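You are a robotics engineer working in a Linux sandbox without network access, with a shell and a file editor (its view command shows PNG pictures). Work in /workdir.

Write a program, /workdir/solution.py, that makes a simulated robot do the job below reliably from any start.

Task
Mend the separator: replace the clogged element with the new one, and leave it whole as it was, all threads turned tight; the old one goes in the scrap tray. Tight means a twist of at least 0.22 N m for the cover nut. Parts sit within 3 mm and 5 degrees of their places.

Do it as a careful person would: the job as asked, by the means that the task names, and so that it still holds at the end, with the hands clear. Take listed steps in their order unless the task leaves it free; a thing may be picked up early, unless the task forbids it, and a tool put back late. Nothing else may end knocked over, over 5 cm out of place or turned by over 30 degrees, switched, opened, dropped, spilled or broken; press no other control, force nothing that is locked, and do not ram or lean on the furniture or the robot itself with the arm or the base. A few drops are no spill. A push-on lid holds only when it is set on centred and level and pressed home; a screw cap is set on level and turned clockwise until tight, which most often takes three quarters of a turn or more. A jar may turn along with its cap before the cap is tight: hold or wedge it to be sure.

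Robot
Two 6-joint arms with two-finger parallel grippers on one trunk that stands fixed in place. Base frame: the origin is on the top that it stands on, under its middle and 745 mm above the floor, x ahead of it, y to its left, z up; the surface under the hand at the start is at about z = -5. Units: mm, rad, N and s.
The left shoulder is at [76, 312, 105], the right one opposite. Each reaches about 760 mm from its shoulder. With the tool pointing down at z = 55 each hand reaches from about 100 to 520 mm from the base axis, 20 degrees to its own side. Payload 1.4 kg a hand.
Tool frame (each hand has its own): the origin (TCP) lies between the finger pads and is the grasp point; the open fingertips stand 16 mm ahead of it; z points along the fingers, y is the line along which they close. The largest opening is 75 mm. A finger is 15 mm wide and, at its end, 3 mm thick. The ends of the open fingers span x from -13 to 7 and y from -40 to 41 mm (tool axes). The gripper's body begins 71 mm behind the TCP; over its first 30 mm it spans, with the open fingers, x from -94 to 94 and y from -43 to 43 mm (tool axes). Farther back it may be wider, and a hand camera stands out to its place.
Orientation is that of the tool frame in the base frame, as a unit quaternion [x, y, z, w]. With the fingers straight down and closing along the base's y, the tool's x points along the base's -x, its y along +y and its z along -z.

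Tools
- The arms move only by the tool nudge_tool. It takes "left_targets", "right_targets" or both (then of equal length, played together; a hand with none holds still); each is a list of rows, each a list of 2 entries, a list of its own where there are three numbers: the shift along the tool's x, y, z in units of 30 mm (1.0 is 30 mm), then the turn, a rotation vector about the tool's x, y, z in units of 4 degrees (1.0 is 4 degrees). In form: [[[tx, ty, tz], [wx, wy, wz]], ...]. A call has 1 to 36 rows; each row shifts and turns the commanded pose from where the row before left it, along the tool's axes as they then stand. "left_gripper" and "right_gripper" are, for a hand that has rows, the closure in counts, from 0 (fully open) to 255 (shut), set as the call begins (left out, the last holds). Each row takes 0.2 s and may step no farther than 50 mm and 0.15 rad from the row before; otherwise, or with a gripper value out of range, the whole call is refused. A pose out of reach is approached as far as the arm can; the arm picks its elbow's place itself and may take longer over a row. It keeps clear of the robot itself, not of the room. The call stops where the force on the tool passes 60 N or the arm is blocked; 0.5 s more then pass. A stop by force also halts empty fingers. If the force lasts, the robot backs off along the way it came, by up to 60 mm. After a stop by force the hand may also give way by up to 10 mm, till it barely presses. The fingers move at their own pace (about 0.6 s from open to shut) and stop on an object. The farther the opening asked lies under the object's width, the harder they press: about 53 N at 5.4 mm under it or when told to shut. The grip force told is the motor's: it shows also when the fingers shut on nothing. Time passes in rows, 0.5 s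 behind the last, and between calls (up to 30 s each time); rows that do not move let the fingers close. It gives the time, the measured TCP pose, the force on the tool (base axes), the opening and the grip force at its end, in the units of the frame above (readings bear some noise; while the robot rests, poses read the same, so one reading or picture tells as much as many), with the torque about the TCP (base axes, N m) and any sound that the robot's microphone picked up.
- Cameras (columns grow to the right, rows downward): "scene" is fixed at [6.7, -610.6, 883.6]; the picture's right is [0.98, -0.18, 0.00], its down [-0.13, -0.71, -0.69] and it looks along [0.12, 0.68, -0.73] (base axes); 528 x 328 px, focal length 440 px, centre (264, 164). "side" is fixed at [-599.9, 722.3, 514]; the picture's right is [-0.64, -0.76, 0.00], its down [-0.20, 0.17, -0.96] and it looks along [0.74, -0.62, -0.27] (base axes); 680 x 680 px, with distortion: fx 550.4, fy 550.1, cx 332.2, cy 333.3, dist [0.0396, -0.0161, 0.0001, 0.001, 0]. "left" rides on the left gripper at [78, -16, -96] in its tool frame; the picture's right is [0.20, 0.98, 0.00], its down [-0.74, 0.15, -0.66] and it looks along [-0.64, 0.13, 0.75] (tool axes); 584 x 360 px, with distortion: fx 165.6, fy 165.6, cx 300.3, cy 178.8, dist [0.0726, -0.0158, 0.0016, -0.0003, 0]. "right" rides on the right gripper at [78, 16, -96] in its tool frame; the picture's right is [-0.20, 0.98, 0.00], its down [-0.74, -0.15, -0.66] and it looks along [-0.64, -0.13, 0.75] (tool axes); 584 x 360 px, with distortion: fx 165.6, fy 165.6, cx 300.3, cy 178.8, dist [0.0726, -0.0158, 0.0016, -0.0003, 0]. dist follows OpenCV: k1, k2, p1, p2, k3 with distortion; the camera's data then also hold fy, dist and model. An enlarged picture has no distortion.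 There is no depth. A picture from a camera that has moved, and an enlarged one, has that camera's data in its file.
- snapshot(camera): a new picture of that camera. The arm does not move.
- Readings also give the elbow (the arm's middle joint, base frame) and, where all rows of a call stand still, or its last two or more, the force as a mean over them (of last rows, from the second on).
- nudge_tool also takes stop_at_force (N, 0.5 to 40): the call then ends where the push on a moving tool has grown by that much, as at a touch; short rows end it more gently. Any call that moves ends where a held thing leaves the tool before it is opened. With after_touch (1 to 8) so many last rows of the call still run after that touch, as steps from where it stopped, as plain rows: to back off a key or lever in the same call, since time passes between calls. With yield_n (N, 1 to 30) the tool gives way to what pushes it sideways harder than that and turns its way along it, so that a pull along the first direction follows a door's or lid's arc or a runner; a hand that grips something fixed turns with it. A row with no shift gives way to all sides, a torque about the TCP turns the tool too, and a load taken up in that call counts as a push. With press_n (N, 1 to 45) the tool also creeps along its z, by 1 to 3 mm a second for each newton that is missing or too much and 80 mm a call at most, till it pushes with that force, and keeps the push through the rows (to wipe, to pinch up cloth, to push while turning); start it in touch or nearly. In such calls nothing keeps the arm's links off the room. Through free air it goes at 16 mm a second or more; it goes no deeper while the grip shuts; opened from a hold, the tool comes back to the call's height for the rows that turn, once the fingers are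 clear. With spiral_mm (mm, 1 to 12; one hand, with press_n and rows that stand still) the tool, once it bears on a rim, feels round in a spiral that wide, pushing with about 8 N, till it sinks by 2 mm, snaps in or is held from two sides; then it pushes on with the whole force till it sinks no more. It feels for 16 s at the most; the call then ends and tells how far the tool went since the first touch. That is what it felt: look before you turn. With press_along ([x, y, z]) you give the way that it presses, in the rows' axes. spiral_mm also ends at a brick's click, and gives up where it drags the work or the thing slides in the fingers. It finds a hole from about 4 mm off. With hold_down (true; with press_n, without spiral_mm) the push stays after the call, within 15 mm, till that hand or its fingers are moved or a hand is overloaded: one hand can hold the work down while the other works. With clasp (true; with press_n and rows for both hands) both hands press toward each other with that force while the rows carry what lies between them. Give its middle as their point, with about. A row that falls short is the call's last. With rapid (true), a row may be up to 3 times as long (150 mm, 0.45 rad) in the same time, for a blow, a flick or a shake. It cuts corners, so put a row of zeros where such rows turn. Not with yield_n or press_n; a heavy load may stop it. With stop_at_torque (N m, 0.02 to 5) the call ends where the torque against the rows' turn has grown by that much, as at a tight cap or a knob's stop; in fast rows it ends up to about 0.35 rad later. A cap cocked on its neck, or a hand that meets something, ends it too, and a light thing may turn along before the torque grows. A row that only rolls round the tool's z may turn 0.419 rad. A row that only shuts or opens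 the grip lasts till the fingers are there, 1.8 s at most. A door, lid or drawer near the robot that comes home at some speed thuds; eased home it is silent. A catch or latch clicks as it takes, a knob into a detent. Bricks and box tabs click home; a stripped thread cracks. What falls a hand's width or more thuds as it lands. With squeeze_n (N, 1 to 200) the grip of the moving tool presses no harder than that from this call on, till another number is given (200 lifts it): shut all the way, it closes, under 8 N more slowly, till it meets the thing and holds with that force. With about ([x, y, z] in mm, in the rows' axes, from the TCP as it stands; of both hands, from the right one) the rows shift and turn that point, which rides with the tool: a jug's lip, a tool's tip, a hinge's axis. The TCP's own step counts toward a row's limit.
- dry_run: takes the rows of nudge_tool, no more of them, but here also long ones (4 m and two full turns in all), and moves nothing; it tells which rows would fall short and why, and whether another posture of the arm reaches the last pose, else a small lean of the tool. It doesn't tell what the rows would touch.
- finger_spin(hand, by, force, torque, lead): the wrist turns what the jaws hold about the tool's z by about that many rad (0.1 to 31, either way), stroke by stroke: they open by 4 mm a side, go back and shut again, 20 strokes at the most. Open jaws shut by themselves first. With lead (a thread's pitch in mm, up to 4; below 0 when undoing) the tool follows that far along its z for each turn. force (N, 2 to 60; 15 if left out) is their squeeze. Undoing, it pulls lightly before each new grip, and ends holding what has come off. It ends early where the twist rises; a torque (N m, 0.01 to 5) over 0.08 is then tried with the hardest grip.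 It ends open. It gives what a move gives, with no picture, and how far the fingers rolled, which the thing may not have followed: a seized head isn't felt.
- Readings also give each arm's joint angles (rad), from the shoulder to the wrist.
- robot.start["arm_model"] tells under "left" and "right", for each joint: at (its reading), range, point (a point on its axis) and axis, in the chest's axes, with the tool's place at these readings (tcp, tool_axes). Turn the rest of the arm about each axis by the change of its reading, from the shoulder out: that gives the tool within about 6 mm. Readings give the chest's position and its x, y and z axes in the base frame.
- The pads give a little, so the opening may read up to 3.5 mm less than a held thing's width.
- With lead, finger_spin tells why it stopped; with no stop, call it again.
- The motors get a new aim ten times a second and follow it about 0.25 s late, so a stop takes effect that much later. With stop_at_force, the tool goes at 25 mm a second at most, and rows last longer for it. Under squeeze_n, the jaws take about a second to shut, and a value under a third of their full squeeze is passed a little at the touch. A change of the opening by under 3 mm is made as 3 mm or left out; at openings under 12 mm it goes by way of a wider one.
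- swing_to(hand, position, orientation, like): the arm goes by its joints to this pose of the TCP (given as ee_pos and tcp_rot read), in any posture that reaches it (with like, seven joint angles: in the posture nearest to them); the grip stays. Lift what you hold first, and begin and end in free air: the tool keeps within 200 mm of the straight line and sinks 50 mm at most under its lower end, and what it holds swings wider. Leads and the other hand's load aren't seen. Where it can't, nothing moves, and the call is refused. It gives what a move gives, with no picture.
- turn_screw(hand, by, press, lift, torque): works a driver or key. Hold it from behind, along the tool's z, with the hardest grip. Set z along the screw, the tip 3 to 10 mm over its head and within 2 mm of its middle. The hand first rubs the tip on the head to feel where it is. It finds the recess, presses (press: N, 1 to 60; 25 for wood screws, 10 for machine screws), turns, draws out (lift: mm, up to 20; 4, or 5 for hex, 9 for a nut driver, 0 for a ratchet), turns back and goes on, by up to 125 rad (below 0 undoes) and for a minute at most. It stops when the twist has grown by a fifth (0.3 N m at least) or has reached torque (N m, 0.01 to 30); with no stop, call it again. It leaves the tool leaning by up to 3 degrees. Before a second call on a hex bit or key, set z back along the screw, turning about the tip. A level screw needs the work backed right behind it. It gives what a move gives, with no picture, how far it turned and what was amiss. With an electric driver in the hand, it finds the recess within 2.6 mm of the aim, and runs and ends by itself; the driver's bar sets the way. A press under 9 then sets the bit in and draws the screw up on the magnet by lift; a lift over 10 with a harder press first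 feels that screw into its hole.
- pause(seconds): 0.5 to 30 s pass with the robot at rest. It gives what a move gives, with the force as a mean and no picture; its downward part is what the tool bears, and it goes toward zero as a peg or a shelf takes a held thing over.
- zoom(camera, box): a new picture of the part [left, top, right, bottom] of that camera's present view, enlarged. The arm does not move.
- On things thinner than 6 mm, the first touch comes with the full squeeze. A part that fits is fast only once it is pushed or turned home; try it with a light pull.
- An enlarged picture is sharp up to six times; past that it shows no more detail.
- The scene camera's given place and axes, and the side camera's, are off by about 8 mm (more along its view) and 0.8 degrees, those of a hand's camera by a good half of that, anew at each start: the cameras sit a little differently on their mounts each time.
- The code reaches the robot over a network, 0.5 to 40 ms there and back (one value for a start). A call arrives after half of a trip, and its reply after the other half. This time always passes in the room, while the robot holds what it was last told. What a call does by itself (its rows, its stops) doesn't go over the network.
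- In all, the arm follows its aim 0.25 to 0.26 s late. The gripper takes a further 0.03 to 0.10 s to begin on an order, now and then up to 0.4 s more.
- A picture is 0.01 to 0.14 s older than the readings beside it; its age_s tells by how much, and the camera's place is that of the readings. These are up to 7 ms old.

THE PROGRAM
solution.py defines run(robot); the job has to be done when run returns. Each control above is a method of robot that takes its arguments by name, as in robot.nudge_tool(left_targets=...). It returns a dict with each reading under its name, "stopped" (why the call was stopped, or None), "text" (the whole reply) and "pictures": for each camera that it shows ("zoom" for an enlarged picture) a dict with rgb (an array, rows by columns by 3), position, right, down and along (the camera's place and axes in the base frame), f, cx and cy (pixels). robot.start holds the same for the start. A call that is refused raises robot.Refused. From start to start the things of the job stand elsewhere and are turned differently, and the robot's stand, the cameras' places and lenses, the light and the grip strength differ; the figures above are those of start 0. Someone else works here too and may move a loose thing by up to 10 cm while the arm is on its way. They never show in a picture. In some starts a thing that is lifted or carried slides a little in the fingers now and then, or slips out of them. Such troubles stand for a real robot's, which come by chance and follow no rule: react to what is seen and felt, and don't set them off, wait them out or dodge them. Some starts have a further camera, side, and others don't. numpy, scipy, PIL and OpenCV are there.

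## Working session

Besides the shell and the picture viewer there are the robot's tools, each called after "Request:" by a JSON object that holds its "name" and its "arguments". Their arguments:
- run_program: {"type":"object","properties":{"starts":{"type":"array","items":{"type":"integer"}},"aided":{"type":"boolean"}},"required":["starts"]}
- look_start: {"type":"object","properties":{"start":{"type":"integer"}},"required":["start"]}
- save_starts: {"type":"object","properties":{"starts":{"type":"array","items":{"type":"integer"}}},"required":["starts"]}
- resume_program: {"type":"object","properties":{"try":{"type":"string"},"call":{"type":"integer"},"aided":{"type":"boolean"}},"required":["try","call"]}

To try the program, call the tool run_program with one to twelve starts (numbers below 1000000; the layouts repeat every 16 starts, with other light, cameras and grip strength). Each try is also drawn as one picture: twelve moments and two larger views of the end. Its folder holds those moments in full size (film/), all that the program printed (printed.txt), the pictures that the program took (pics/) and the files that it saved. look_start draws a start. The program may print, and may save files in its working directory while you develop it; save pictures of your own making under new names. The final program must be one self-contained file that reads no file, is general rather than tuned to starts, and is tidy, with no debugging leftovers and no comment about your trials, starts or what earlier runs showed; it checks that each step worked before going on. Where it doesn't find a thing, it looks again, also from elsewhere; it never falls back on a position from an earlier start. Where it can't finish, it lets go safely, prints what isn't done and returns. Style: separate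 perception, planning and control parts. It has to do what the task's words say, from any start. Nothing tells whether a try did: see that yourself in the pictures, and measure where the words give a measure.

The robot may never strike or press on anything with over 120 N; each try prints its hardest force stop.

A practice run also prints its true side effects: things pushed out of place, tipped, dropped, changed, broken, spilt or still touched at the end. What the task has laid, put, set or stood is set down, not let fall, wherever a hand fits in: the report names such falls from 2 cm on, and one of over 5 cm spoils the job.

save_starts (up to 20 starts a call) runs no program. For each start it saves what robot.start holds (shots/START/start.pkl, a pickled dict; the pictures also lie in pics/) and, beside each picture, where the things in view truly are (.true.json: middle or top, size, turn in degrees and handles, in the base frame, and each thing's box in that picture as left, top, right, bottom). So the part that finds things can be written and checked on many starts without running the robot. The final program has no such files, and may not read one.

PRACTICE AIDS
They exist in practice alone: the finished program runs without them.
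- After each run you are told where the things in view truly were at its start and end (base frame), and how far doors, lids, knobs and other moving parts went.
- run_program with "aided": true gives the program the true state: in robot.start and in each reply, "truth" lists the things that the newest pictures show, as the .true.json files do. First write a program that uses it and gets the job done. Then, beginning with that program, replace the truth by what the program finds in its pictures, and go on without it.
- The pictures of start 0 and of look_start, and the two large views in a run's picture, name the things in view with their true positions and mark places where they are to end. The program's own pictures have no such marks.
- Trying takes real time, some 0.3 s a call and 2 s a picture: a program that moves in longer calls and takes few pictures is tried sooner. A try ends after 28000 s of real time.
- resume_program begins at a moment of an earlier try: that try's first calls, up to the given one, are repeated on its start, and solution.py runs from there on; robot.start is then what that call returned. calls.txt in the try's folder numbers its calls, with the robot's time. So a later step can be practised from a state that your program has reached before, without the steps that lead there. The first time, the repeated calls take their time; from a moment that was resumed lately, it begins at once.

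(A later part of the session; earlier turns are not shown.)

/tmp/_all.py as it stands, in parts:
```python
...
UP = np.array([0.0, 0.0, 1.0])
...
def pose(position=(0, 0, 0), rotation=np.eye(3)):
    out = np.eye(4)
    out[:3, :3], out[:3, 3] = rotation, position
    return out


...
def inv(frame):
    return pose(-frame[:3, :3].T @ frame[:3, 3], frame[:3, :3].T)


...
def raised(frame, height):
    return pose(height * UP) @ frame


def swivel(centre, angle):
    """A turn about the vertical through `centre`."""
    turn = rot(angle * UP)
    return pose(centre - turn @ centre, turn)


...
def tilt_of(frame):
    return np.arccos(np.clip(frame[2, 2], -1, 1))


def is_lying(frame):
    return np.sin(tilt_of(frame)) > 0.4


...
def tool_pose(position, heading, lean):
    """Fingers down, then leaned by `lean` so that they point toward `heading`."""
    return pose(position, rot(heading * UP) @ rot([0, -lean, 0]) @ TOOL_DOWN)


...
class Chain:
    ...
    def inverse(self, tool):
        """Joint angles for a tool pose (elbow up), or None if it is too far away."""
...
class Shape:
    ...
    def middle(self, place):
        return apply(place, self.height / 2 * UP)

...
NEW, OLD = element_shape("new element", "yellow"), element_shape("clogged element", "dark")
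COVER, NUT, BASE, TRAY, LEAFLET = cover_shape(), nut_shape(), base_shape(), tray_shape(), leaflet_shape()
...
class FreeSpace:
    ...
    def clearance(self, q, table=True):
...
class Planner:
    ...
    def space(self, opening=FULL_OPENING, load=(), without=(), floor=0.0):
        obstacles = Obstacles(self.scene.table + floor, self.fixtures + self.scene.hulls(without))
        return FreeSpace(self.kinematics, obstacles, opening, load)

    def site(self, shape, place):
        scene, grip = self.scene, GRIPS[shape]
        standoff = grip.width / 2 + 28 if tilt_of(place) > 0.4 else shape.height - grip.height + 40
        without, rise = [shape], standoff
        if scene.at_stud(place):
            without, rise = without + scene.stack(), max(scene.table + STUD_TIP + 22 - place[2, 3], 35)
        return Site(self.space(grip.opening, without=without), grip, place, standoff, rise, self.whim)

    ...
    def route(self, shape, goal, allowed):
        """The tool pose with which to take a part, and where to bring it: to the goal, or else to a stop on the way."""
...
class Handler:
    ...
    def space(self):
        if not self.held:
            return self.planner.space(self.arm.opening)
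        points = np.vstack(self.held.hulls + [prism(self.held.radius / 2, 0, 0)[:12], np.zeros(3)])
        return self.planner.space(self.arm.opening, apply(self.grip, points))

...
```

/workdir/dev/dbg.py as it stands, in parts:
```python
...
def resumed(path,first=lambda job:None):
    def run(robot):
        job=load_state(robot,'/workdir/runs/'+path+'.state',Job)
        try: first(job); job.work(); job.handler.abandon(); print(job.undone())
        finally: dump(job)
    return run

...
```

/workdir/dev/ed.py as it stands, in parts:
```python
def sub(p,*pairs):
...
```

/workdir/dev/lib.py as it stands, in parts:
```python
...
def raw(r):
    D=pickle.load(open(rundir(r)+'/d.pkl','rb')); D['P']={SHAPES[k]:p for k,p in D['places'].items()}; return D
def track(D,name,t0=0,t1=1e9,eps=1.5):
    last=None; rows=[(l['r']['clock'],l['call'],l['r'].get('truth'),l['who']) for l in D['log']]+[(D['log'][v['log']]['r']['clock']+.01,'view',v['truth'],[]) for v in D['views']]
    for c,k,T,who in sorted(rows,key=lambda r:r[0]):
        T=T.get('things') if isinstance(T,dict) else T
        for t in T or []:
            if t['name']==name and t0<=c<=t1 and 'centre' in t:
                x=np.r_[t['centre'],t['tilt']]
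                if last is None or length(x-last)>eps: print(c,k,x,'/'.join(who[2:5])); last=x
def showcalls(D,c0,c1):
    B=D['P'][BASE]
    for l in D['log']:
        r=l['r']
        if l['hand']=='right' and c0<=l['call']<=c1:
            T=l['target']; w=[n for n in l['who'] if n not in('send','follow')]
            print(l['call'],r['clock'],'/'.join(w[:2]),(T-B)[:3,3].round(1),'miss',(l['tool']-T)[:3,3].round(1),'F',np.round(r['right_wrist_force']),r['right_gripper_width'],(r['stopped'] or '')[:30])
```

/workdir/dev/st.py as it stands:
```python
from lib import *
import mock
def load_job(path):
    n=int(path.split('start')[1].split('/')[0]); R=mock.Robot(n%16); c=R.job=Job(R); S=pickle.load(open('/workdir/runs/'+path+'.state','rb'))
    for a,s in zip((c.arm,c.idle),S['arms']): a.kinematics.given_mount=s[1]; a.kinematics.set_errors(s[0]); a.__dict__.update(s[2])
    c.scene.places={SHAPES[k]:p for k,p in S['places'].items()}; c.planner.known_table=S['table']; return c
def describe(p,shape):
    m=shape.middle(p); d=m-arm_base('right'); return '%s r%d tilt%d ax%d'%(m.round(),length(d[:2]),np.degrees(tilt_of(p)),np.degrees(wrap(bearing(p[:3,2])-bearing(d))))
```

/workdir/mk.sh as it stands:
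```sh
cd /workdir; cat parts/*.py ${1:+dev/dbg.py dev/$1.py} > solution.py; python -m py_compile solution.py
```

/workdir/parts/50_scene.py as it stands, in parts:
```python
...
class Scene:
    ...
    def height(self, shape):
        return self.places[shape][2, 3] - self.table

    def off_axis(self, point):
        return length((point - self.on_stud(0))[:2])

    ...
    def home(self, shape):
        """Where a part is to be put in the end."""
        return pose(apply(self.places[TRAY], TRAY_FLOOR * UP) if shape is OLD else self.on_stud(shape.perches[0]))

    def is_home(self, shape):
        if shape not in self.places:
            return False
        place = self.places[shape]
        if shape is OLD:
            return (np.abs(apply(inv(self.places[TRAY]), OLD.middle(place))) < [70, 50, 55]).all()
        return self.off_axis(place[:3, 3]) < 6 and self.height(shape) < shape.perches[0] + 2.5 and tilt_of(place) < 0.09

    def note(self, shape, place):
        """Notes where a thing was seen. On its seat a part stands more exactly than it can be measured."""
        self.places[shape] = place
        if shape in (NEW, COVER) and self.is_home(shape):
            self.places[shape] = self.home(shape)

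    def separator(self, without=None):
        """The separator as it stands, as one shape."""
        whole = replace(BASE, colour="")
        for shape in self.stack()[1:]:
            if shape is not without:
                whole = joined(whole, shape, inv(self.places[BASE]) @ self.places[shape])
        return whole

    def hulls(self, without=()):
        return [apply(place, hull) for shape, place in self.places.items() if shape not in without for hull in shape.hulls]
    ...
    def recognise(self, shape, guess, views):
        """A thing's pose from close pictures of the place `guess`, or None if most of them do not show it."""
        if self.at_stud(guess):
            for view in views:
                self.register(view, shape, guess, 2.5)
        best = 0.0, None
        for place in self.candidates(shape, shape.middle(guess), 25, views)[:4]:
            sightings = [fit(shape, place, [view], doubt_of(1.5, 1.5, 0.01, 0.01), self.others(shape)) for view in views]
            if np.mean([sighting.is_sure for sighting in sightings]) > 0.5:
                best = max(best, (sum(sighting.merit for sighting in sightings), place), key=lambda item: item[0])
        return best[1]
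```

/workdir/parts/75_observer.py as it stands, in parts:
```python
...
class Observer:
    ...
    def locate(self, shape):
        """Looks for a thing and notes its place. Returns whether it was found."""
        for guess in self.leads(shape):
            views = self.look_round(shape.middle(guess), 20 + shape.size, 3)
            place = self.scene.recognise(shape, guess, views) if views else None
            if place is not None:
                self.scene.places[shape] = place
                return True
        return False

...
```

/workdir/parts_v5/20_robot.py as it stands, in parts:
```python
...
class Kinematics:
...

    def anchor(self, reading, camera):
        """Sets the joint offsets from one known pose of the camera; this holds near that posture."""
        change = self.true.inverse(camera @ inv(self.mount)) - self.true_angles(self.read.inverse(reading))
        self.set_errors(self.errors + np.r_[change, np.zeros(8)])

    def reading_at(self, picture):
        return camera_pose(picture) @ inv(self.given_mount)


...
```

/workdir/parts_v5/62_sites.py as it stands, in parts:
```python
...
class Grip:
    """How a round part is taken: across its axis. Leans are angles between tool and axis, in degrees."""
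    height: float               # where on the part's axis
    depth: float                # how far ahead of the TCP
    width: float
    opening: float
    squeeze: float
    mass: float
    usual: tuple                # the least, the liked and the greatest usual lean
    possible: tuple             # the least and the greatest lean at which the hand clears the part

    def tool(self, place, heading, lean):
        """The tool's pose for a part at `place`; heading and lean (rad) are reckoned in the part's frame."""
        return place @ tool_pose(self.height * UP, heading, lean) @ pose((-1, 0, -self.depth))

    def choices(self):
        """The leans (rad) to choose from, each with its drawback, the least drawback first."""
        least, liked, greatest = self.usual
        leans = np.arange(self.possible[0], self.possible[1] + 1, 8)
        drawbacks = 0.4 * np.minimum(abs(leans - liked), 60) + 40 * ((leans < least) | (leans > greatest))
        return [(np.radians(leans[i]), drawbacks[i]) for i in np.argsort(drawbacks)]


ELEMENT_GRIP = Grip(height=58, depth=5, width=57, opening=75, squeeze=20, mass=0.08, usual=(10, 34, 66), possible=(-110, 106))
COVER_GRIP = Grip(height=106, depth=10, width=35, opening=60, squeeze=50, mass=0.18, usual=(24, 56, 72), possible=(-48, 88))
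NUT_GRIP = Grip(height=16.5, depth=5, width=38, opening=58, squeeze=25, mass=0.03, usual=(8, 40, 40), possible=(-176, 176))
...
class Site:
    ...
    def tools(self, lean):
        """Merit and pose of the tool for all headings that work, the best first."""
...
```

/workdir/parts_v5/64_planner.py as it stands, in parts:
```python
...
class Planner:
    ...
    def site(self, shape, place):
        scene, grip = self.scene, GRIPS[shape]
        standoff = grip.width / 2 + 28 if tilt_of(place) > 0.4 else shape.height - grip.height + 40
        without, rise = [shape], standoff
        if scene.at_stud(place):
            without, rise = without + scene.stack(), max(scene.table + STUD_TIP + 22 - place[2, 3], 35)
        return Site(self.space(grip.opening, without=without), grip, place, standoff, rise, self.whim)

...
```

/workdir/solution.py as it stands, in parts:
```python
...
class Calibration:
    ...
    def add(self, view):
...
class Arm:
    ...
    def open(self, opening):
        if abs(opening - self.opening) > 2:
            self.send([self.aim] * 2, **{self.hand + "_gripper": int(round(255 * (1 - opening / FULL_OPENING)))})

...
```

View /workdir/v/a.png

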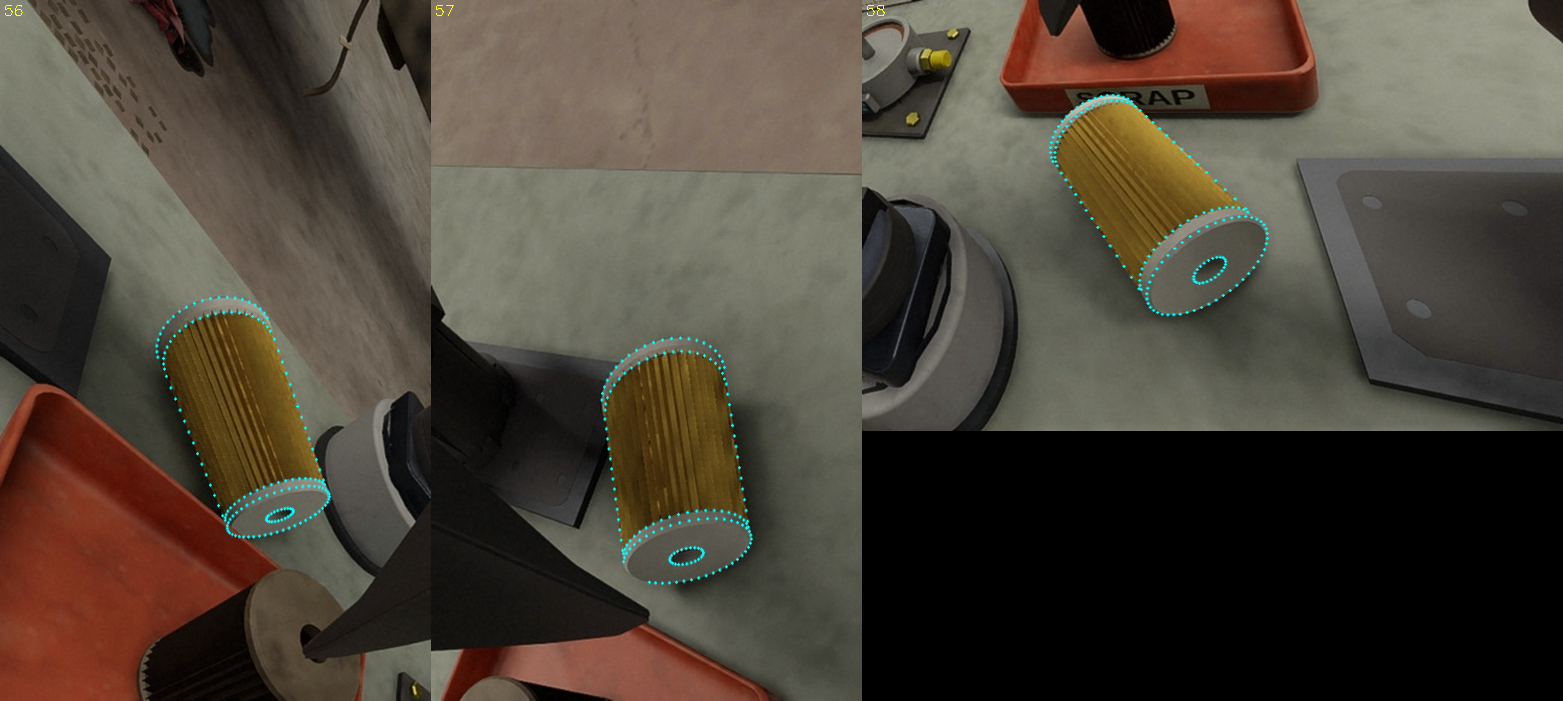

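View /workdir/runs/025_start304/film.png

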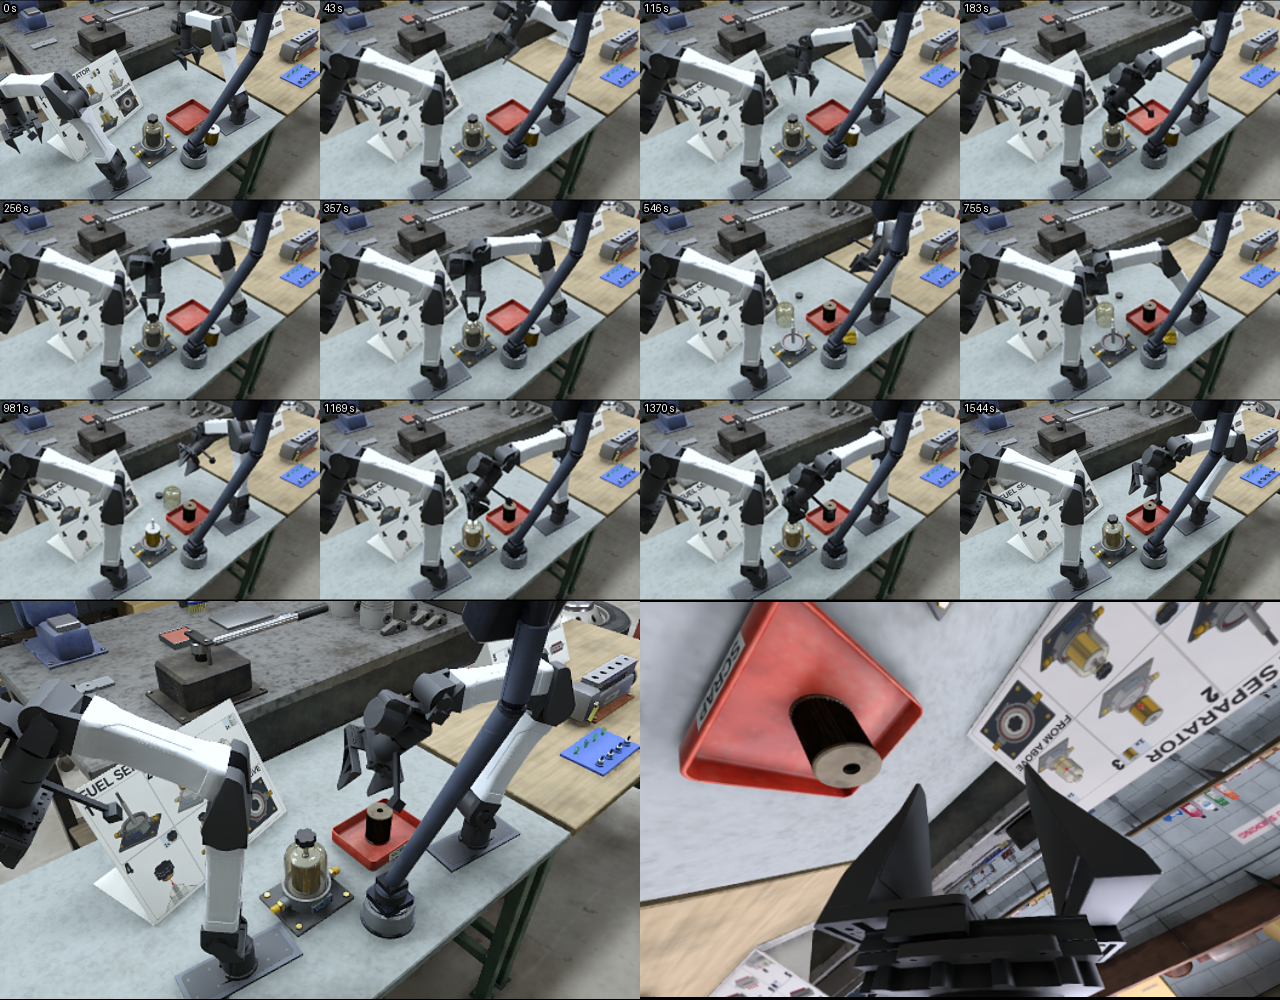

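```bash
cd /workdir && cat > dev/_e.py <<'E'
from ed import sub
sub('parts/50_scene.py',
'''        return self.off_axis(place[:3, 3]) < 6 and self.height(shape) < shape.perches[0] + 2.5 and tilt_of(place) < 0.09
''','''        above_seat = self.height(shape) - shape.perches[0]
        return self.off_axis(place[:3, 3]) < 6 and -15 < above_seat < 2.5 and tilt_of(place) < 0.09
''',
'''or None if most of them do not show it.''','''or None if they do not show it.''',
'''            if np.mean([sighting.is_sure for sighting in sightings]) > 0.5:
                best = max(best, (sum(sighting.merit for sighting in sightings), place), key=lambda item: item[0])
''','''            score, colour, merit = np.mean([(seen.score, seen.colour, seen.merit) for seen in sightings], axis=0)
            if score > 0.34 and colour > 0.58 and merit > best[0]:
                best = merit, place
''')
sub('parts/75_observer.py',
'''                self.scene.places[shape] = place
                return True''','''                self.scene.note(shape, place)
                return True''')
sub('parts/50_scene.py',('    def note(','    def separator('),'''    def note(self, shape, place):
        """Notes where a thing was seen.

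        An element looks alike at both ends; when it topples, its foot stays nearest to where it stood.
        A part on its seat stands more exactly than it can be measured.
        """
        last = self.places[shape]
        if shape in (NEW, OLD) and is_lying(place) and not is_lying(last):
            if place[:2, 2] @ (shape.middle(place) - last[:3, 3])[:2] < 0:
                place = swivel(shape.middle(place), np.pi) @ place
        self.places[shape] = place
        if shape in (NEW, COVER) and self.is_home(shape):
            self.places[shape] = self.home(shape)

''')
sub('parts/62_sites.py',
'''at which the hand clears the part
''','''at which the hand clears the part
    shoulder: float = 0.0       # how much higher it is taken at the least lean, for the fingers to clear its shoulder
''',
'''        return place @ tool_pose(self.height * UP, heading, lean) @ pose((-1, 0, -self.depth))
''','''        height = self.height + np.interp(np.degrees(lean) - self.possible[0], (0, 24), (self.shoulder, 0))
        return place @ tool_pose(height * UP, heading, lean) @ pose((-1, 0, -self.depth))
''','possible=(-48, 88))','possible=(-72, 88), shoulder=6)')
E
cd dev; python _e.py; cat > _t.py <<'E'
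from st import *
for path,sh in (('025_start309/c452',COVER),('025_start319/c443',COVER)):
    c=load_job(path); p=c.scene.places[sh]; print(path,describe(p,sh)); s=c.planner.site(sh,p); g=c.planner.site(sh,c.scene.home(sh))
    print([(int(round(np.degrees(l))),len(s.tools(l)),len(g.tools(l))) for l,_ in sorted(s.grip.choices())][:6])
    t,goal=c.planner.route(sh,c.scene.home(sh),lambda t:True); G=inv(t)@p; print(np.degrees(np.arctan2(-G[0,2],-G[2,2])),describe(goal,sh))
for r in ('306','307','310'):
    D=raw('025_start'+r); print(max(t['tilt'] for l in D['log'] for t in l['r'].get('truth') or [] if t['name']=='new element'))
E
python _t.py; time python mock.py cover 1,2 | cut -c1-210
```

```text
025_start309/c452 [ 418. -171.   42.] r380 tilt89 ax167
[(-72, 10, 1), (-64, 4, 1), (-56, 1, 1), (-48, 0, 2), (-40, 0, 0), (-32, 0, 0)]
-71.99998327841064 [173.  58.  99.] r375 tilt0 ax-72
025_start319/c443 [108. 149.  34.] r451 tilt90 ax-147
[(-72, 4, 1), (-64, 2, 2), (-56, 1, 3), (-48, 0, 1), (-40, 0, 0), (-32, 0, 0)]
-72.00001300880645 [177. -64.  92.] r263 tilt0 ax-63
90
90
90
0/1 [377. -83.] ax-73 v4/3 | fil -17/-59 c19 j0.39 > 72/9 c33 j0.65 t117 cpu4
1/1 [153. 426.] ax-119 v4/3 | fil -26/-111 c26 j0.32 > 64/1 c60 j0.69 t117 cpu6
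2/1 [ 598. -226.] ax-151 v4/3 | fil 18/35 c10 j0.56 > -72/155 c5 j0.09 t107 cpu4
3/1 [464.   4.] ax168 v4/3 | fil 34/-15 c11 j1.00 > -56/123 c26 j0.17 t121 cpu4
4/1 [290. -65.] ax-43 v4/3 TROUBLE no way to move the filter cover move/route t63 cpu5
5/1 [222. 295.] ax31 v4/3 TROUBLE no way to move the filter cover move/route t61 cpu6
6/1 [232. 166.] ax101 v4/3 | fil -26/88 c6 j0.85 > 64/-3 c44 j0.59 t121 cpu5
7/1 [ 303. -362.] ax94 v4/3 | fil -17/70 c7 j0.72 > 72/0 c45 j0.62 t114 cpu4
8/1 [163. 126.] ax-95 v4/3 | fil -18/-81 c21 j0.93 > 72/4 c45 j0.34 t111 cpu4
9/1 [355. -76.] ax-112 v4/3 | fil -33/-94 c15 j0.59 > 55/1 c65 j0.76 t109 cpu4
10/1 [456.  89.] ax-149 v4/3 | fil 34/38 c39 j0.91 > -56/-122 c64 j0.14 t115 cpu4
11/1 [238. 248.] ax63 v4/3 TROUBLE no way to move the filter cover move/route t62 cpu9
12/1 [292. 343.] ax-111 v4/3 | fil -1/-102 c7 j0.44 > 87/-17 c27 j0.34 t110 cpu5
13/1 [270. 157.] ax130 v4/3 | fil -33/119 c22 j0.15 > 56/-3 c69 j0.65 t122 cpu4
14/1 [470.  50.] ax23 v4/3 TROUBLE no way to move the filter cover move/route t69 cpu9
15/1 [79. 69.] ax-26 v4/3 | fil -1/-20 c22 j0.39 > 88/-37 c44 j0.12 t105 cpu5
0/2 [259. 166.] ax-174 v4/3 | fil 34/7 c19 j1.04 > -56/-124 c64 j0.15 t107 cpu4
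1/2 [192. 334.] ax-77 v4/3 TROUBLE no way to move the filter cover move/route t79 cpu7
2/2 [ 596. -242.] ax120 v4/3 TROUBLE no free way for the arm move/take/go/travel/path t68 cpu4
3/2 [359.  20.] ax-131 v4/3 | fil -34/-119 c21 j0.37 > 56/0 c61 j1.01 t107 cpu4
4/2 [331.  -4.] ax34 v4/3 | fil -1/26 c37 j0.46 > 88/-11 c24 j0.41 t120 cpu4
5/2 [131. 340.] ax-51 v4/3 TROUBLE no way to move the filter cover move/route t66 cpu7
6/2 [210. 368.] ax167 v4/3 | fil 34/-14 c16 j0.69 > -56/-129 c56 j0.12 t114 cpu5
7/2 [ 375. -343.] ax137 v4/3 | fil -18/120 c4 j0.31 TROUBLE the filter cover catches on the stud move/mount t83 cpu4
8/2 [ 567. -229.] ax91 v4/3 TROUBLE no way to move the filter cover move/route t58 cpu9
9/2 [216. 260.] ax-152 v4/3 | fil 25/33 c55 j0.53 > -64/-122 c51 j0.25 t118 cpu5
10/2 [466.  39.] ax-50 v4/3 TROUBLE no free way for the arm move/take/go/travel/path t65 cpu3
11/2 [204. 338.] ax-130 v4/3 TROUBLE no way to move the filter cover move/route t69 cpu9
12/2 [216. 257.] ax-10 v4/3 TROUBLE no way to move the filter cover move/route t68 cpu5
13/2 [230. 177.] ax-36 v4/3 TROUBLE no way to move the filter cover move/route t69 cpu8
14/2 [383. -60.] ax-80 v4/3 | fil -17/-65 c8 j0.44 > 72/-2 c45 j0.93 t108 cpu3
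15/2 [165. 125.] ax11 v4/3 TROUBLE no way to move the filter cover move/route t55 cpu11
real	1m34.186s
user	2m59.599s
sys	0m0.296s
```

```bash
cd /workdir && grep "STATE c452" runs/025_start309/note.txt; sed -n 451,454p runs/025_start309/calls.txt; cat > dev/e11.py <<'E'
run=resumed('025_start309/c452')
_next=next_step
def next_step(scene): 
    s=_next(scene); return None if s[1] is NUT else s
E
sh mk.sh e11
```

```text
STATE c452 call 452 880.4
STATE c452 call 452 880.4
451 880.4 s nudge_tool
452 880.4 s zoom
453 889.6 s nudge_tool
454 891.2 s nudge_tool
```

Request:
{"name": "resume_program", "arguments": {"try": "025_start309", "call": 452, "aided": true}}

```text
start 309: the program ran to its end; ended at 1469 s after 333 calls; force stops 0; side effects: none; picture: runs/026_start309/film.png
truly, at the start (base frame, mm): new element middle [63.0, -151.0, 41.0], turned -11.0 degrees; filter cover middle [178.0, 53.0, 99.0], turned -86.0 degrees; cover nut middle [178.0, 53.0, 168.0], turned 97.0 degrees; clogged element middle [178.0, 53.0, 84.0], turned -86.0 degrees; scrap top [223.0, -185.0, 4.0], turned -86.0 degrees; scrap tray middle [223.0, -185.0, 17.0], turned -86.0 degrees; leaflet middle [391.0, 144.0, 133.0], turned -87.0 degrees; click torque wrench handle middle [813.0, -318.0, 295.0], turned to -0.0 degrees (shut 0.0, open 8.0)
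truly, at the end (base frame, mm): new element middle [178.0, 53.0, 84.0], turned 14.0 degrees; filter cover middle [178.0, 53.0, 99.0], turned 179.0 degrees; cover nut middle [260.0, 26.0, 12.0], turned -89.0 degrees; clogged element middle [222.0, -184.0, 45.0], turned 167.0 degrees; leaflet middle [392.0, 145.0, 133.0], turned -87.0 degrees; scrap tray middle [223.0, -185.0, 17.0], turned -87.0 degrees
truly, parts that move: click torque wrench handle turns from 0 (shut) to 8 (open) degrees: -0 at the start, -0 to -0 on the way, -0 at the end; torque wrench head turns from -1 (shut) to 4 (open) degrees: 0 at the start, 0 to 0 on the way, 0 at the end
Setback: no free way for the arm
Setback: no free way for the arm
Setback: no free way for the arm
Setback: the filter cover does not sit right
['the cover nut is not in its place', 'the nut is not tight']
```

```bash
cd /workdir && grep -E "STEP|RECOVER|TROUBLE|TRUE|STOP" runs/026_start309/note.txt | grep -v None | cut -c1-170; cat > dev/_t.py <<'E'
from st import *
D=raw('026_start309'); track(D,'filter cover',0,1e9,25)
c=load_job('025_start309/c452'); sh=COVER; p=c.scene.places[sh]; s=c.planner.site(sh,p)
t,goal=c.planner.route(sh,c.scene.home(sh),lambda t:True); sp=c.planner.space(60); print(s.standoff,[round(sp.clearance(c.arm.kinematics.true.inverse(raised(t,h))),1) for h in (0,20,45,55,65,75)])
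E
cd dev; python _t.py
```

```text
STEP bring home filter cover
TROUBLE no free way for the arm call 459 ['perform', 'perform', 'move', 'take', 'go', 'travel', 'path']
RECOVER
STEP bring home filter cover
TROUBLE no free way for the arm call 500 ['perform', 'perform', 'move', 'take', 'go', 'travel', 'path']
RECOVER
STEP bring home filter cover
TROUBLE no free way for the arm call 536 ['perform', 'perform', 'move', 'take', 'go', 'travel', 'path']
RECOVER
STEP bring home filter cover
TRUE filter cover [180.  49. 129.] [180.  50. 104.] tilt 5 1284.8
TROUBLE the filter cover does not sit right call 664 ['run', 'work', 'perform', 'perform', 'move', 'mount', 'check_seat']
RECOVER
STEP bring home filter cover
TRUE filter cover [178.  52. 127.] [178.  53.  99.] tilt 0 1466.9
882.7 459 [ 421. -177.   42.   90.] take/move/perform
1222.2 592 [ 427. -181.   72.   85.] glide/lift/take
1226.3 596 [ 297. -140.  221.   92.] sweep/travel/carry
1230.5 597 [203.  45. 329.  32.] sweep/travel/carry
1232.7 598 [173.  54. 247.   2.] sweep/travel/carry
1235.7 602 [174.  54. 216.   2.] glide/mount/move
1238.5 606 [173.  54. 183.   1.] glide/mount/move
1256.6 631 [178.  52. 158.   1.] glide/mount/move
1268.3 647 [180.  51. 133.   2.] glide/sinks/enter
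1275.0 656 [179.  51. 107.   2.] glide/lower/mount
1420.7 723 [180.  52. 141.   4.] glide/lift/take
1422.8 726 [180.  49. 174.   4.] glide/lift/take
1424.2 728 [181.  50. 200.   5.] glide/lift/take
1426.4 731 [180.  49. 235.   5.] glide/lift/take
1433.4 742 [176.  52. 205.   1.] glide/mount/move
1438.5 749 [177.  52. 179.   0.] glide/sinks/enter
1443.5 756 [178.  51. 148.   1.] glide/mount/move
1452.5 769 [178.  52. 119.   1.] glide/lower/mount
45.5 [np.float64(-1.0), np.float64(-5.3), np.float64(-3.5), np.float64(2.6), np.float64(6.2), np.float64(12.5)]
```

```bash
cd /workdir && sed -i 's/standoff = grip.width \/ 2 + 28 if/standoff = shape.radius + 28 if/' parts/64_planner.py && grep -B16 "does not sit right" runs/026_start309/note.txt | cut -c1-120; cat > dev/_t.py <<'E'
from lib import *
D=raw('026_start309'); showcalls(D,645,663); track(D,'filter cover',1266,1286,.9)
E
cd dev; python _t.py
```

```text
116 filter  r [ -2.9   1.1 133.1] [ 0.2 -0.2] d [-1.8  1.  -0.3] s0.34 35.3 1244.4
117 separat r [ 0.6 -0.  -0.7] [ 0. -0.] d [ 0.6 -0.  -0.7] s0.46 35.3 1249.3
118 filter  r [  0.1  -3.5 133.7] [0.  1.5] d [ 0.6 -3.5  1.6] s0.34 35.3 1249.3
119 separat r [-0.1  0.2 -1. ] [ 0. -0.] d [-0.1  0.2 -1. ] s0.40 35.3 1254.4
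120 filter  r [ -1.3   3.3 112.7] [ 0.3 -1.1] d [-1.1  3.  -2.3] s0.31 35.3 1254.4
121 separat r [ 0.6  0.2 -1.1] [ 0. -0.] d [ 0.6  0.2 -1.1] s0.37 35.3 1258.8
122 filter  r [-1.   3.1 82.1] [ 0.1 -1.3] d [-1.4  2.8 -0.7] s0.35 35.3 1258.8
123 separat r [ 0.4  0.1 -0.1] [ 0. -0.] d [ 0.4  0.1 -0.1] s0.38 35.3 1264.0
124 filter  r [ 0.7 -2.9 82.5] [-0.5  1.2] d [ 2.1 -2.3  0.6] s0.36 35.3 1264.0
125 separat r [ 0.2  0.3 -0.5] [ 0. -0.] d [ 0.2  0.3 -0.5] s0.36 35.3 1265.5
126 filter  r [-3.1  3.3 82. ] [ 0.8 -1.4] d [-2.5  2.9 -1.4] s0.37 35.3 1265.5
127 separat r [ 0.3  0.1 -0.9] [ 0. -0.] d [ 0.3  0.1 -0.9] s0.35 35.3 1269.8
128 filter  r [ 0.   0.2 68.5] [-0.4  0.1] d [ 0.5 -0.4 -0. ] s0.37 35.3 1269.8
TRUE filter cover [180.  49. 129.] [180.  50. 104.] tilt 5 1284.8
129 separat r [ 1.3 -0.6 -1.3] [ 0. -0.] d [ 1.3 -0.6 -1.3] s0.40 60.2 1284.8
130 filter  r [-1.9 -4.5 48.7] [0.9 2.8] d [-1.9 -4.5  5.7] s0.50 60.2 1284.8
TROUBLE the filter cover does not sit right call 664 ['run', 'work', 'perform', 'perform', 'move', 'mount', 'check_seat'
645 1266.9 glide/sinks [  5.2  -7.5 203.2] miss [-0.4 -1.2 -0.2] F [-4. -1.  0.] 35.3 
646 1267.6 glide/sinks [  5.3  -7.5 200.4] miss [-1.1  0.2 -1.1] F [-1. -1. -2.] 35.3 
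647 1268.3 glide/sinks [  5.4  -7.5 197.5] miss [ 0.5  0.7 -0.3] F [ 3.  1. -0.] 35.3 
648 1269.1 glide/sinks [  5.5  -7.4 194.7] miss [-0.3 -0.7  0.5] F [ 0.  0. -0.] 35.3 
649 1269.8 glide/sinks [  5.7  -7.4 191.8] miss [-0.3 -0.1  1.6] F [-2. -0. -2.] 35.3 
651 1271.3 glide/lower [  5.9  -7.6 185.4] miss [-0.1  0.5  6.5] F [-0. -1.  1.] 35.3 
652 1272.2 glide/lower [  6.1  -7.8 179.1] miss [-0.6  0.4  3.1] F [ 5.  2. -0.] 35.3 
653 1272.9 glide/lower [  6.3  -7.9 172.8] miss [-0.5  0.5  4.4] F [-1.  1. -0.] 35.3 
654 1273.6 glide/lower [  6.3  -8.  170.4] miss [-0.4  0.4  5.8] F [1. 1. 0.] 35.3 
655 1274.3 glide/lower [  6.3  -8.  168. ] miss [-0.4  0.3  5.8] F [ 0. -1. -0.] 35.3 
656 1275.0 glide/lower [  6.3  -7.9 165.6] miss [-0.9  0.5  5.5] F [-0.  1.  1.] 35.3 
657 1275.7 glide/lower [  6.3  -7.9 163.2] miss [-0.7  0.4  5.4] F [ 0. -0.  2.] 35.3 
658 1276.4 glide/lower [  6.3  -7.9 160.9] miss [-0.6  0.5  7.3] F [ 1. -0.  1.] 35.3 
659 1277.2 glide/lower [  6.3  -7.9 158.5] miss [-0.7  0.1  9.5] F [-1.  1.  3.] 35.3 
660 1281.7 wiggle/mount [  6.3  -8.  158.5] miss [-1.3  1.   9. ] F [1. 0. 1.] 35.3 
661 1282.4 relax/release [  4.9  -7.  167.5] miss [-0.1 -0.1 -0. ] F [-2. -1. -1.] 35.3 
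662 1283.5 open/release [  4.9  -7.  167.5] miss [ 0.6  0.  -0.7] F [-1.  0.  0.] 60.2 
663 1284.8 line/let_go [  4.9  -7.  213.4] miss [ 1.3 -0.1 -1.4] F [-1.  0. -1.] 60.2 
1266.9 645 [177.  50. 139.   1.] glide/sinks/enter
1267.6 646 [178.  50. 136.   2.] glide/sinks/enter
1268.3 647 [180.  51. 133.   2.] glide/sinks/enter
1269.1 648 [179.  49. 131.   3.] glide/sinks/enter
1269.8 649 [180.  49. 129.   3.] glide/sinks/enter
1271.3 651 [180.  51. 128.   2.] glide/lower/mount
1272.2 652 [179.  51. 118.   2.] glide/lower/mount
1272.9 653 [179.  51. 114.   2.] glide/lower/mount
1273.6 654 [179.  51. 112.   2.] glide/lower/mount
1274.3 655 [179.  51. 110.   2.] glide/lower/mount
1275.0 656 [179.  51. 107.   2.] glide/lower/mount
1275.7 657 [179.  51. 105.   2.] glide/lower/mount
1281.7 660 [181.  49. 104.   5.] wiggle/mount/move
1283.5 662 [180.  50. 104.   5.] release/let_go/mount
```

```bash
cd /workdir && cat > dev/_e.py <<'E'
from ed import sub
sub('parts/50_scene.py','''            if score > 0.34 and colour > 0.58 and merit > best[0]:''','''            if score > 0.34 and min(seen.score for seen in sightings) > 0.22 and colour > 0.58 and merit > best[0]:''')
sub('parts/20_robot.py',('    def anchor(','    def reading_at'),'')
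E
(cd dev; python _e.py); sh mk.sh; python - <<'E'
import re,ast,collections
s=open('/workdir/solution.py').read(); t=ast.parse(s)
c=collections.Counter(re.findall(r'\w+',s))
names=set()
for n in ast.walk(t):
    if isinstance(n,(ast.FunctionDef,ast.ClassDef)): names.add(n.name)
    if isinstance(n,ast.Name) and isinstance(n.ctx,ast.Store): names.add(n.id)
    if isinstance(n,ast.Attribute) and isinstance(n.ctx,ast.Store): names.add(n.attr)
    if isinstance(n,ast.alias): names.add(n.asname or n.name)
print([n for n in names if c[n]<2])
for f in ast.walk(t):
    if isinstance(f,ast.FunctionDef):
        loads={n.id for n in ast.walk(f) if isinstance(n,ast.Name) and isinstance(n.ctx,ast.Load)}
        st={n.id for n in ast.walk(f) if isinstance(n,ast.Name) and isinstance(n.ctx,ast.Store)}|{a.arg for a in f.args.args}
        if st-loads-{'_','self'}: print(f.name,st-loads-{'_','self'})
E
awk 'length>120 {print FILENAME":"FNR": "$0}' parts/*.py | sed 's/parts\///'
```

```text
[]
25_shapes.py:111:                    cores=lower.cores + tuple((radius, low + height, high + height) for radius, low, high in upper.cores))
25_shapes.py:117:     return Shape(name, np.vstack(edges), [prism(29, 0, 82)], wall(28.6, 8, 74, 14), cores=((29, 0, 4), (26, 0, 82), (29, 78, 82)),
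25_shapes.py:139:         for (z, facing), (points, normal) in itertools.product(((low, -1), (high, 1)), ((19.7 * out, out), (scallop, inward))):
25_shapes.py:141:         for angle, before, after in np.radians([(-15, -30, -11.5), (-7.5, -11.5, -4), (0, -4, 4), (7.5, 4, 11.5), (15, 11.5, 30)]):
30_view.py:59:         self.covered = self.mask_of([apply(self.tool, hull) for hull in hand_hulls(self.opening) if hull[:, 2].max() < 0], 0.005)
30_view.py:87:                    "dark": lambda: (0.85 - green / self.light) / 0.25, "pale": lambda: (green / self.light - 0.55) / 0.3}[colour]()
40_fit.py:33:         return np.concatenate([edge_agreement(shape, half, views, slack, others, thin) for half in np.array_split(places, 2)])
40_fit.py:85:     slopes = np.vstack([slope / scale for *_, scale, slope in (outline_slopes(shape, guess, v, others) for v in views)]) @ doubt
40_fit.py:99:         tries = np.repeat(best, 40, axis=0) + random.normal(size=(40 * len(best), count)) * np.minimum(0.9, 0.7 * slack / effect)
40_fit.py:124:             equations = [outline_equations(shape, guess @ small_pose(doubt @ amounts), view, reach, others) for view in views]
40_fit.py:126:             amounts = amounts + np.linalg.solve(np.eye(len(amounts)) + doubt.T @ normal @ doubt, doubt.T @ pull - amounts)
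40_fit.py:163:         scores = edge_agreement(shape, places, views, step, others, thin) * (0.6 + colour_agreement(shape, places, views))
40_fit.py:171:         finer = [spread_over(place, shape.middle(place), 1.2 * step, step, np.unique([-turn, 0, turn])) for place in places]
50_scene.py:30:         return [shape for shape in (BASE, OLD, NEW, COVER, NUT) if shape in self.places and self.at_stud(self.places[shape])]
50_scene.py:68:         return [apply(place, hull) for shape, place in self.places.items() if shape not in without for hull in shape.hulls]
50_scene.py:74:         """Corrects where a picture was taken from by the separator in it, leaving out a part that is about at `guess`."""
50_scene.py:87:             sightings += [fit(shape, pose(self.on_stud(height)), views, doubt_of(2, 3, 0.03, 0.5), others) for height in shape.perches]
50_scene.py:97:             sightings = [fit(shape, place, [view], doubt_of(1.5, 1.5, 0.01, 0.01), self.others(shape)) for view in views]
60_plan.py:32:     corners = sphere_centres(idle.true, idle_angles, links, centres)[:, None] + radii[:, None, None] * box(*[(-1, 1)] * 3)
60_plan.py:80:         return rises[np.argmax([min(self.clearance(self.kinematics.true.inverse(raised(tool, rise))), 22) for rise in rises])]
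60_plan.py:83:         """Whether the camera has the points in view, past the arm and past all obstacles farther than `spare` from them."""
60_plan.py:123:             if all(self.clearance(q) > margin for q in way) and all(self.passes(a, b, margin) for a, b in zip(way, way[1:])):
62_sites.py:6:     """Joint angles, clearance and camera place of postures from which the hand camera has a free view of the targets."""
62_sites.py:57: ELEMENT_GRIP = Grip(height=58, depth=5, width=57, opening=75, squeeze=20, mass=0.08, usual=(10, 34, 66), possible=(-110, 106))
62_sites.py:58: COVER_GRIP = Grip(height=106, depth=10, width=35, opening=60, squeeze=50, mass=0.18, usual=(24, 56, 72), possible=(-72, 88), shoulder=6)
62_sites.py:59: NUT_GRIP = Grip(height=16.5, depth=5, width=38, opening=58, squeeze=25, mass=0.03, usual=(8, 40, 40), possible=(-176, 176))
62_sites.py:89:             rated = [(self.merit(tool), tool) for tool in (self.grip.tool(self.place, heading, lean) for heading in headings)]
62_sites.py:99:             ends = [next((item for item in site.tools(lean) if allowed(item[1])), (-np.inf, None)) for site in (source, goal)]
62_sites.py:114:         for free, run in itertools.groupby(headings, key=lambda heading: is_free(grip.tool(pose(place), heading, lean))):
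62_sites.py:124:     """Merit and place of free spots on the table, the best first. The table is known to reach the points `known_table`."""
62_sites.py:130:     free = np.min([body.distance(spots + z * UP) for body in (space.obstacles, reserved) for z in (5, 60, 120)], axis=0) - radius
64_planner.py:28:         moves += [(part, scene.places[part], scene.home(part)) for part in (NEW, COVER, NUT) if part not in [shape] + scene.stack()]
64_planner.py:37:         spots = free_spots(self.space(without=[shape]), radius, table, self.reserved(shape), scene.on_stud(0), self.whim)
70_arm.py:58:         return {self.hand + "_targets": [[(move[:3] / 30).tolist(), (np.degrees(move[3:]) / 4).tolist()] for move in moves]}
70_arm.py:153:             if length(apply(goal, point) - apply(self.tool, point)) < tolerance and apart(goal, self.tool)[1] < 0.012 * tolerance:
75_observer.py:39:         places.update({shape: raised(places[BASE], height) for shape, height in ((OLD, SEAT), (COVER, SEAT), (NUT, NUT_SEAT))})
75_observer.py:57:         nut = inv(places[BASE]) @ fit(NUT, raised(places[NUT], 1), list(details.values()), doubt_of(0, 2.5, 0, 0.6)).place
75_observer.py:60:             calibration.add_sighting(index, view.camera, fit(whole, places[BASE], [view], doubt_of(2, 2, 0.015, 0.015), element))
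75_observer.py:75:         options = viewpoints(self.planner.space(floor=90), centre[None], size + 15, (0.5 * size + 150, 380), (0.55, 1.25), 50)
75_observer.py:76:         return [self.arm.look(prism(size, -min(size, 70), min(size, 70), centre)) for _ in self.tour(spread_out(options, centre, count))]
80_handler.py:6: GATES = {NEW: ((STUD_TIP, 3.0), (TUBE_TOP, 1.5)), COVER: ((ELEMENT_TOP, 4.0), (COVER_ON_STUD, 2.5)), NUT: ((STUD_TIP, 2.5),)}
85_nut.py:27:         self.scene.places[NUT] = self.handler.observer.sight(NUT, self.scene.places[NUT], doubt_of(0.7, 2, 0, 0.5), by_stud=True)
85_nut.py:56:         """Turns the nut off and lifts it free. Near the thread's end each stroke pulls lightly, to feel it come loose."""
90_job.py:58:             if shape is not self.part and (shape not in self.scene.stack() or (shape, self.scene.thread) == (COVER, "jammed")):
90_job.py:81:         items = [f"the {part.name} is not in its place" for part in (OLD, NEW, COVER, NUT) if not self.scene.is_home(part)]
```

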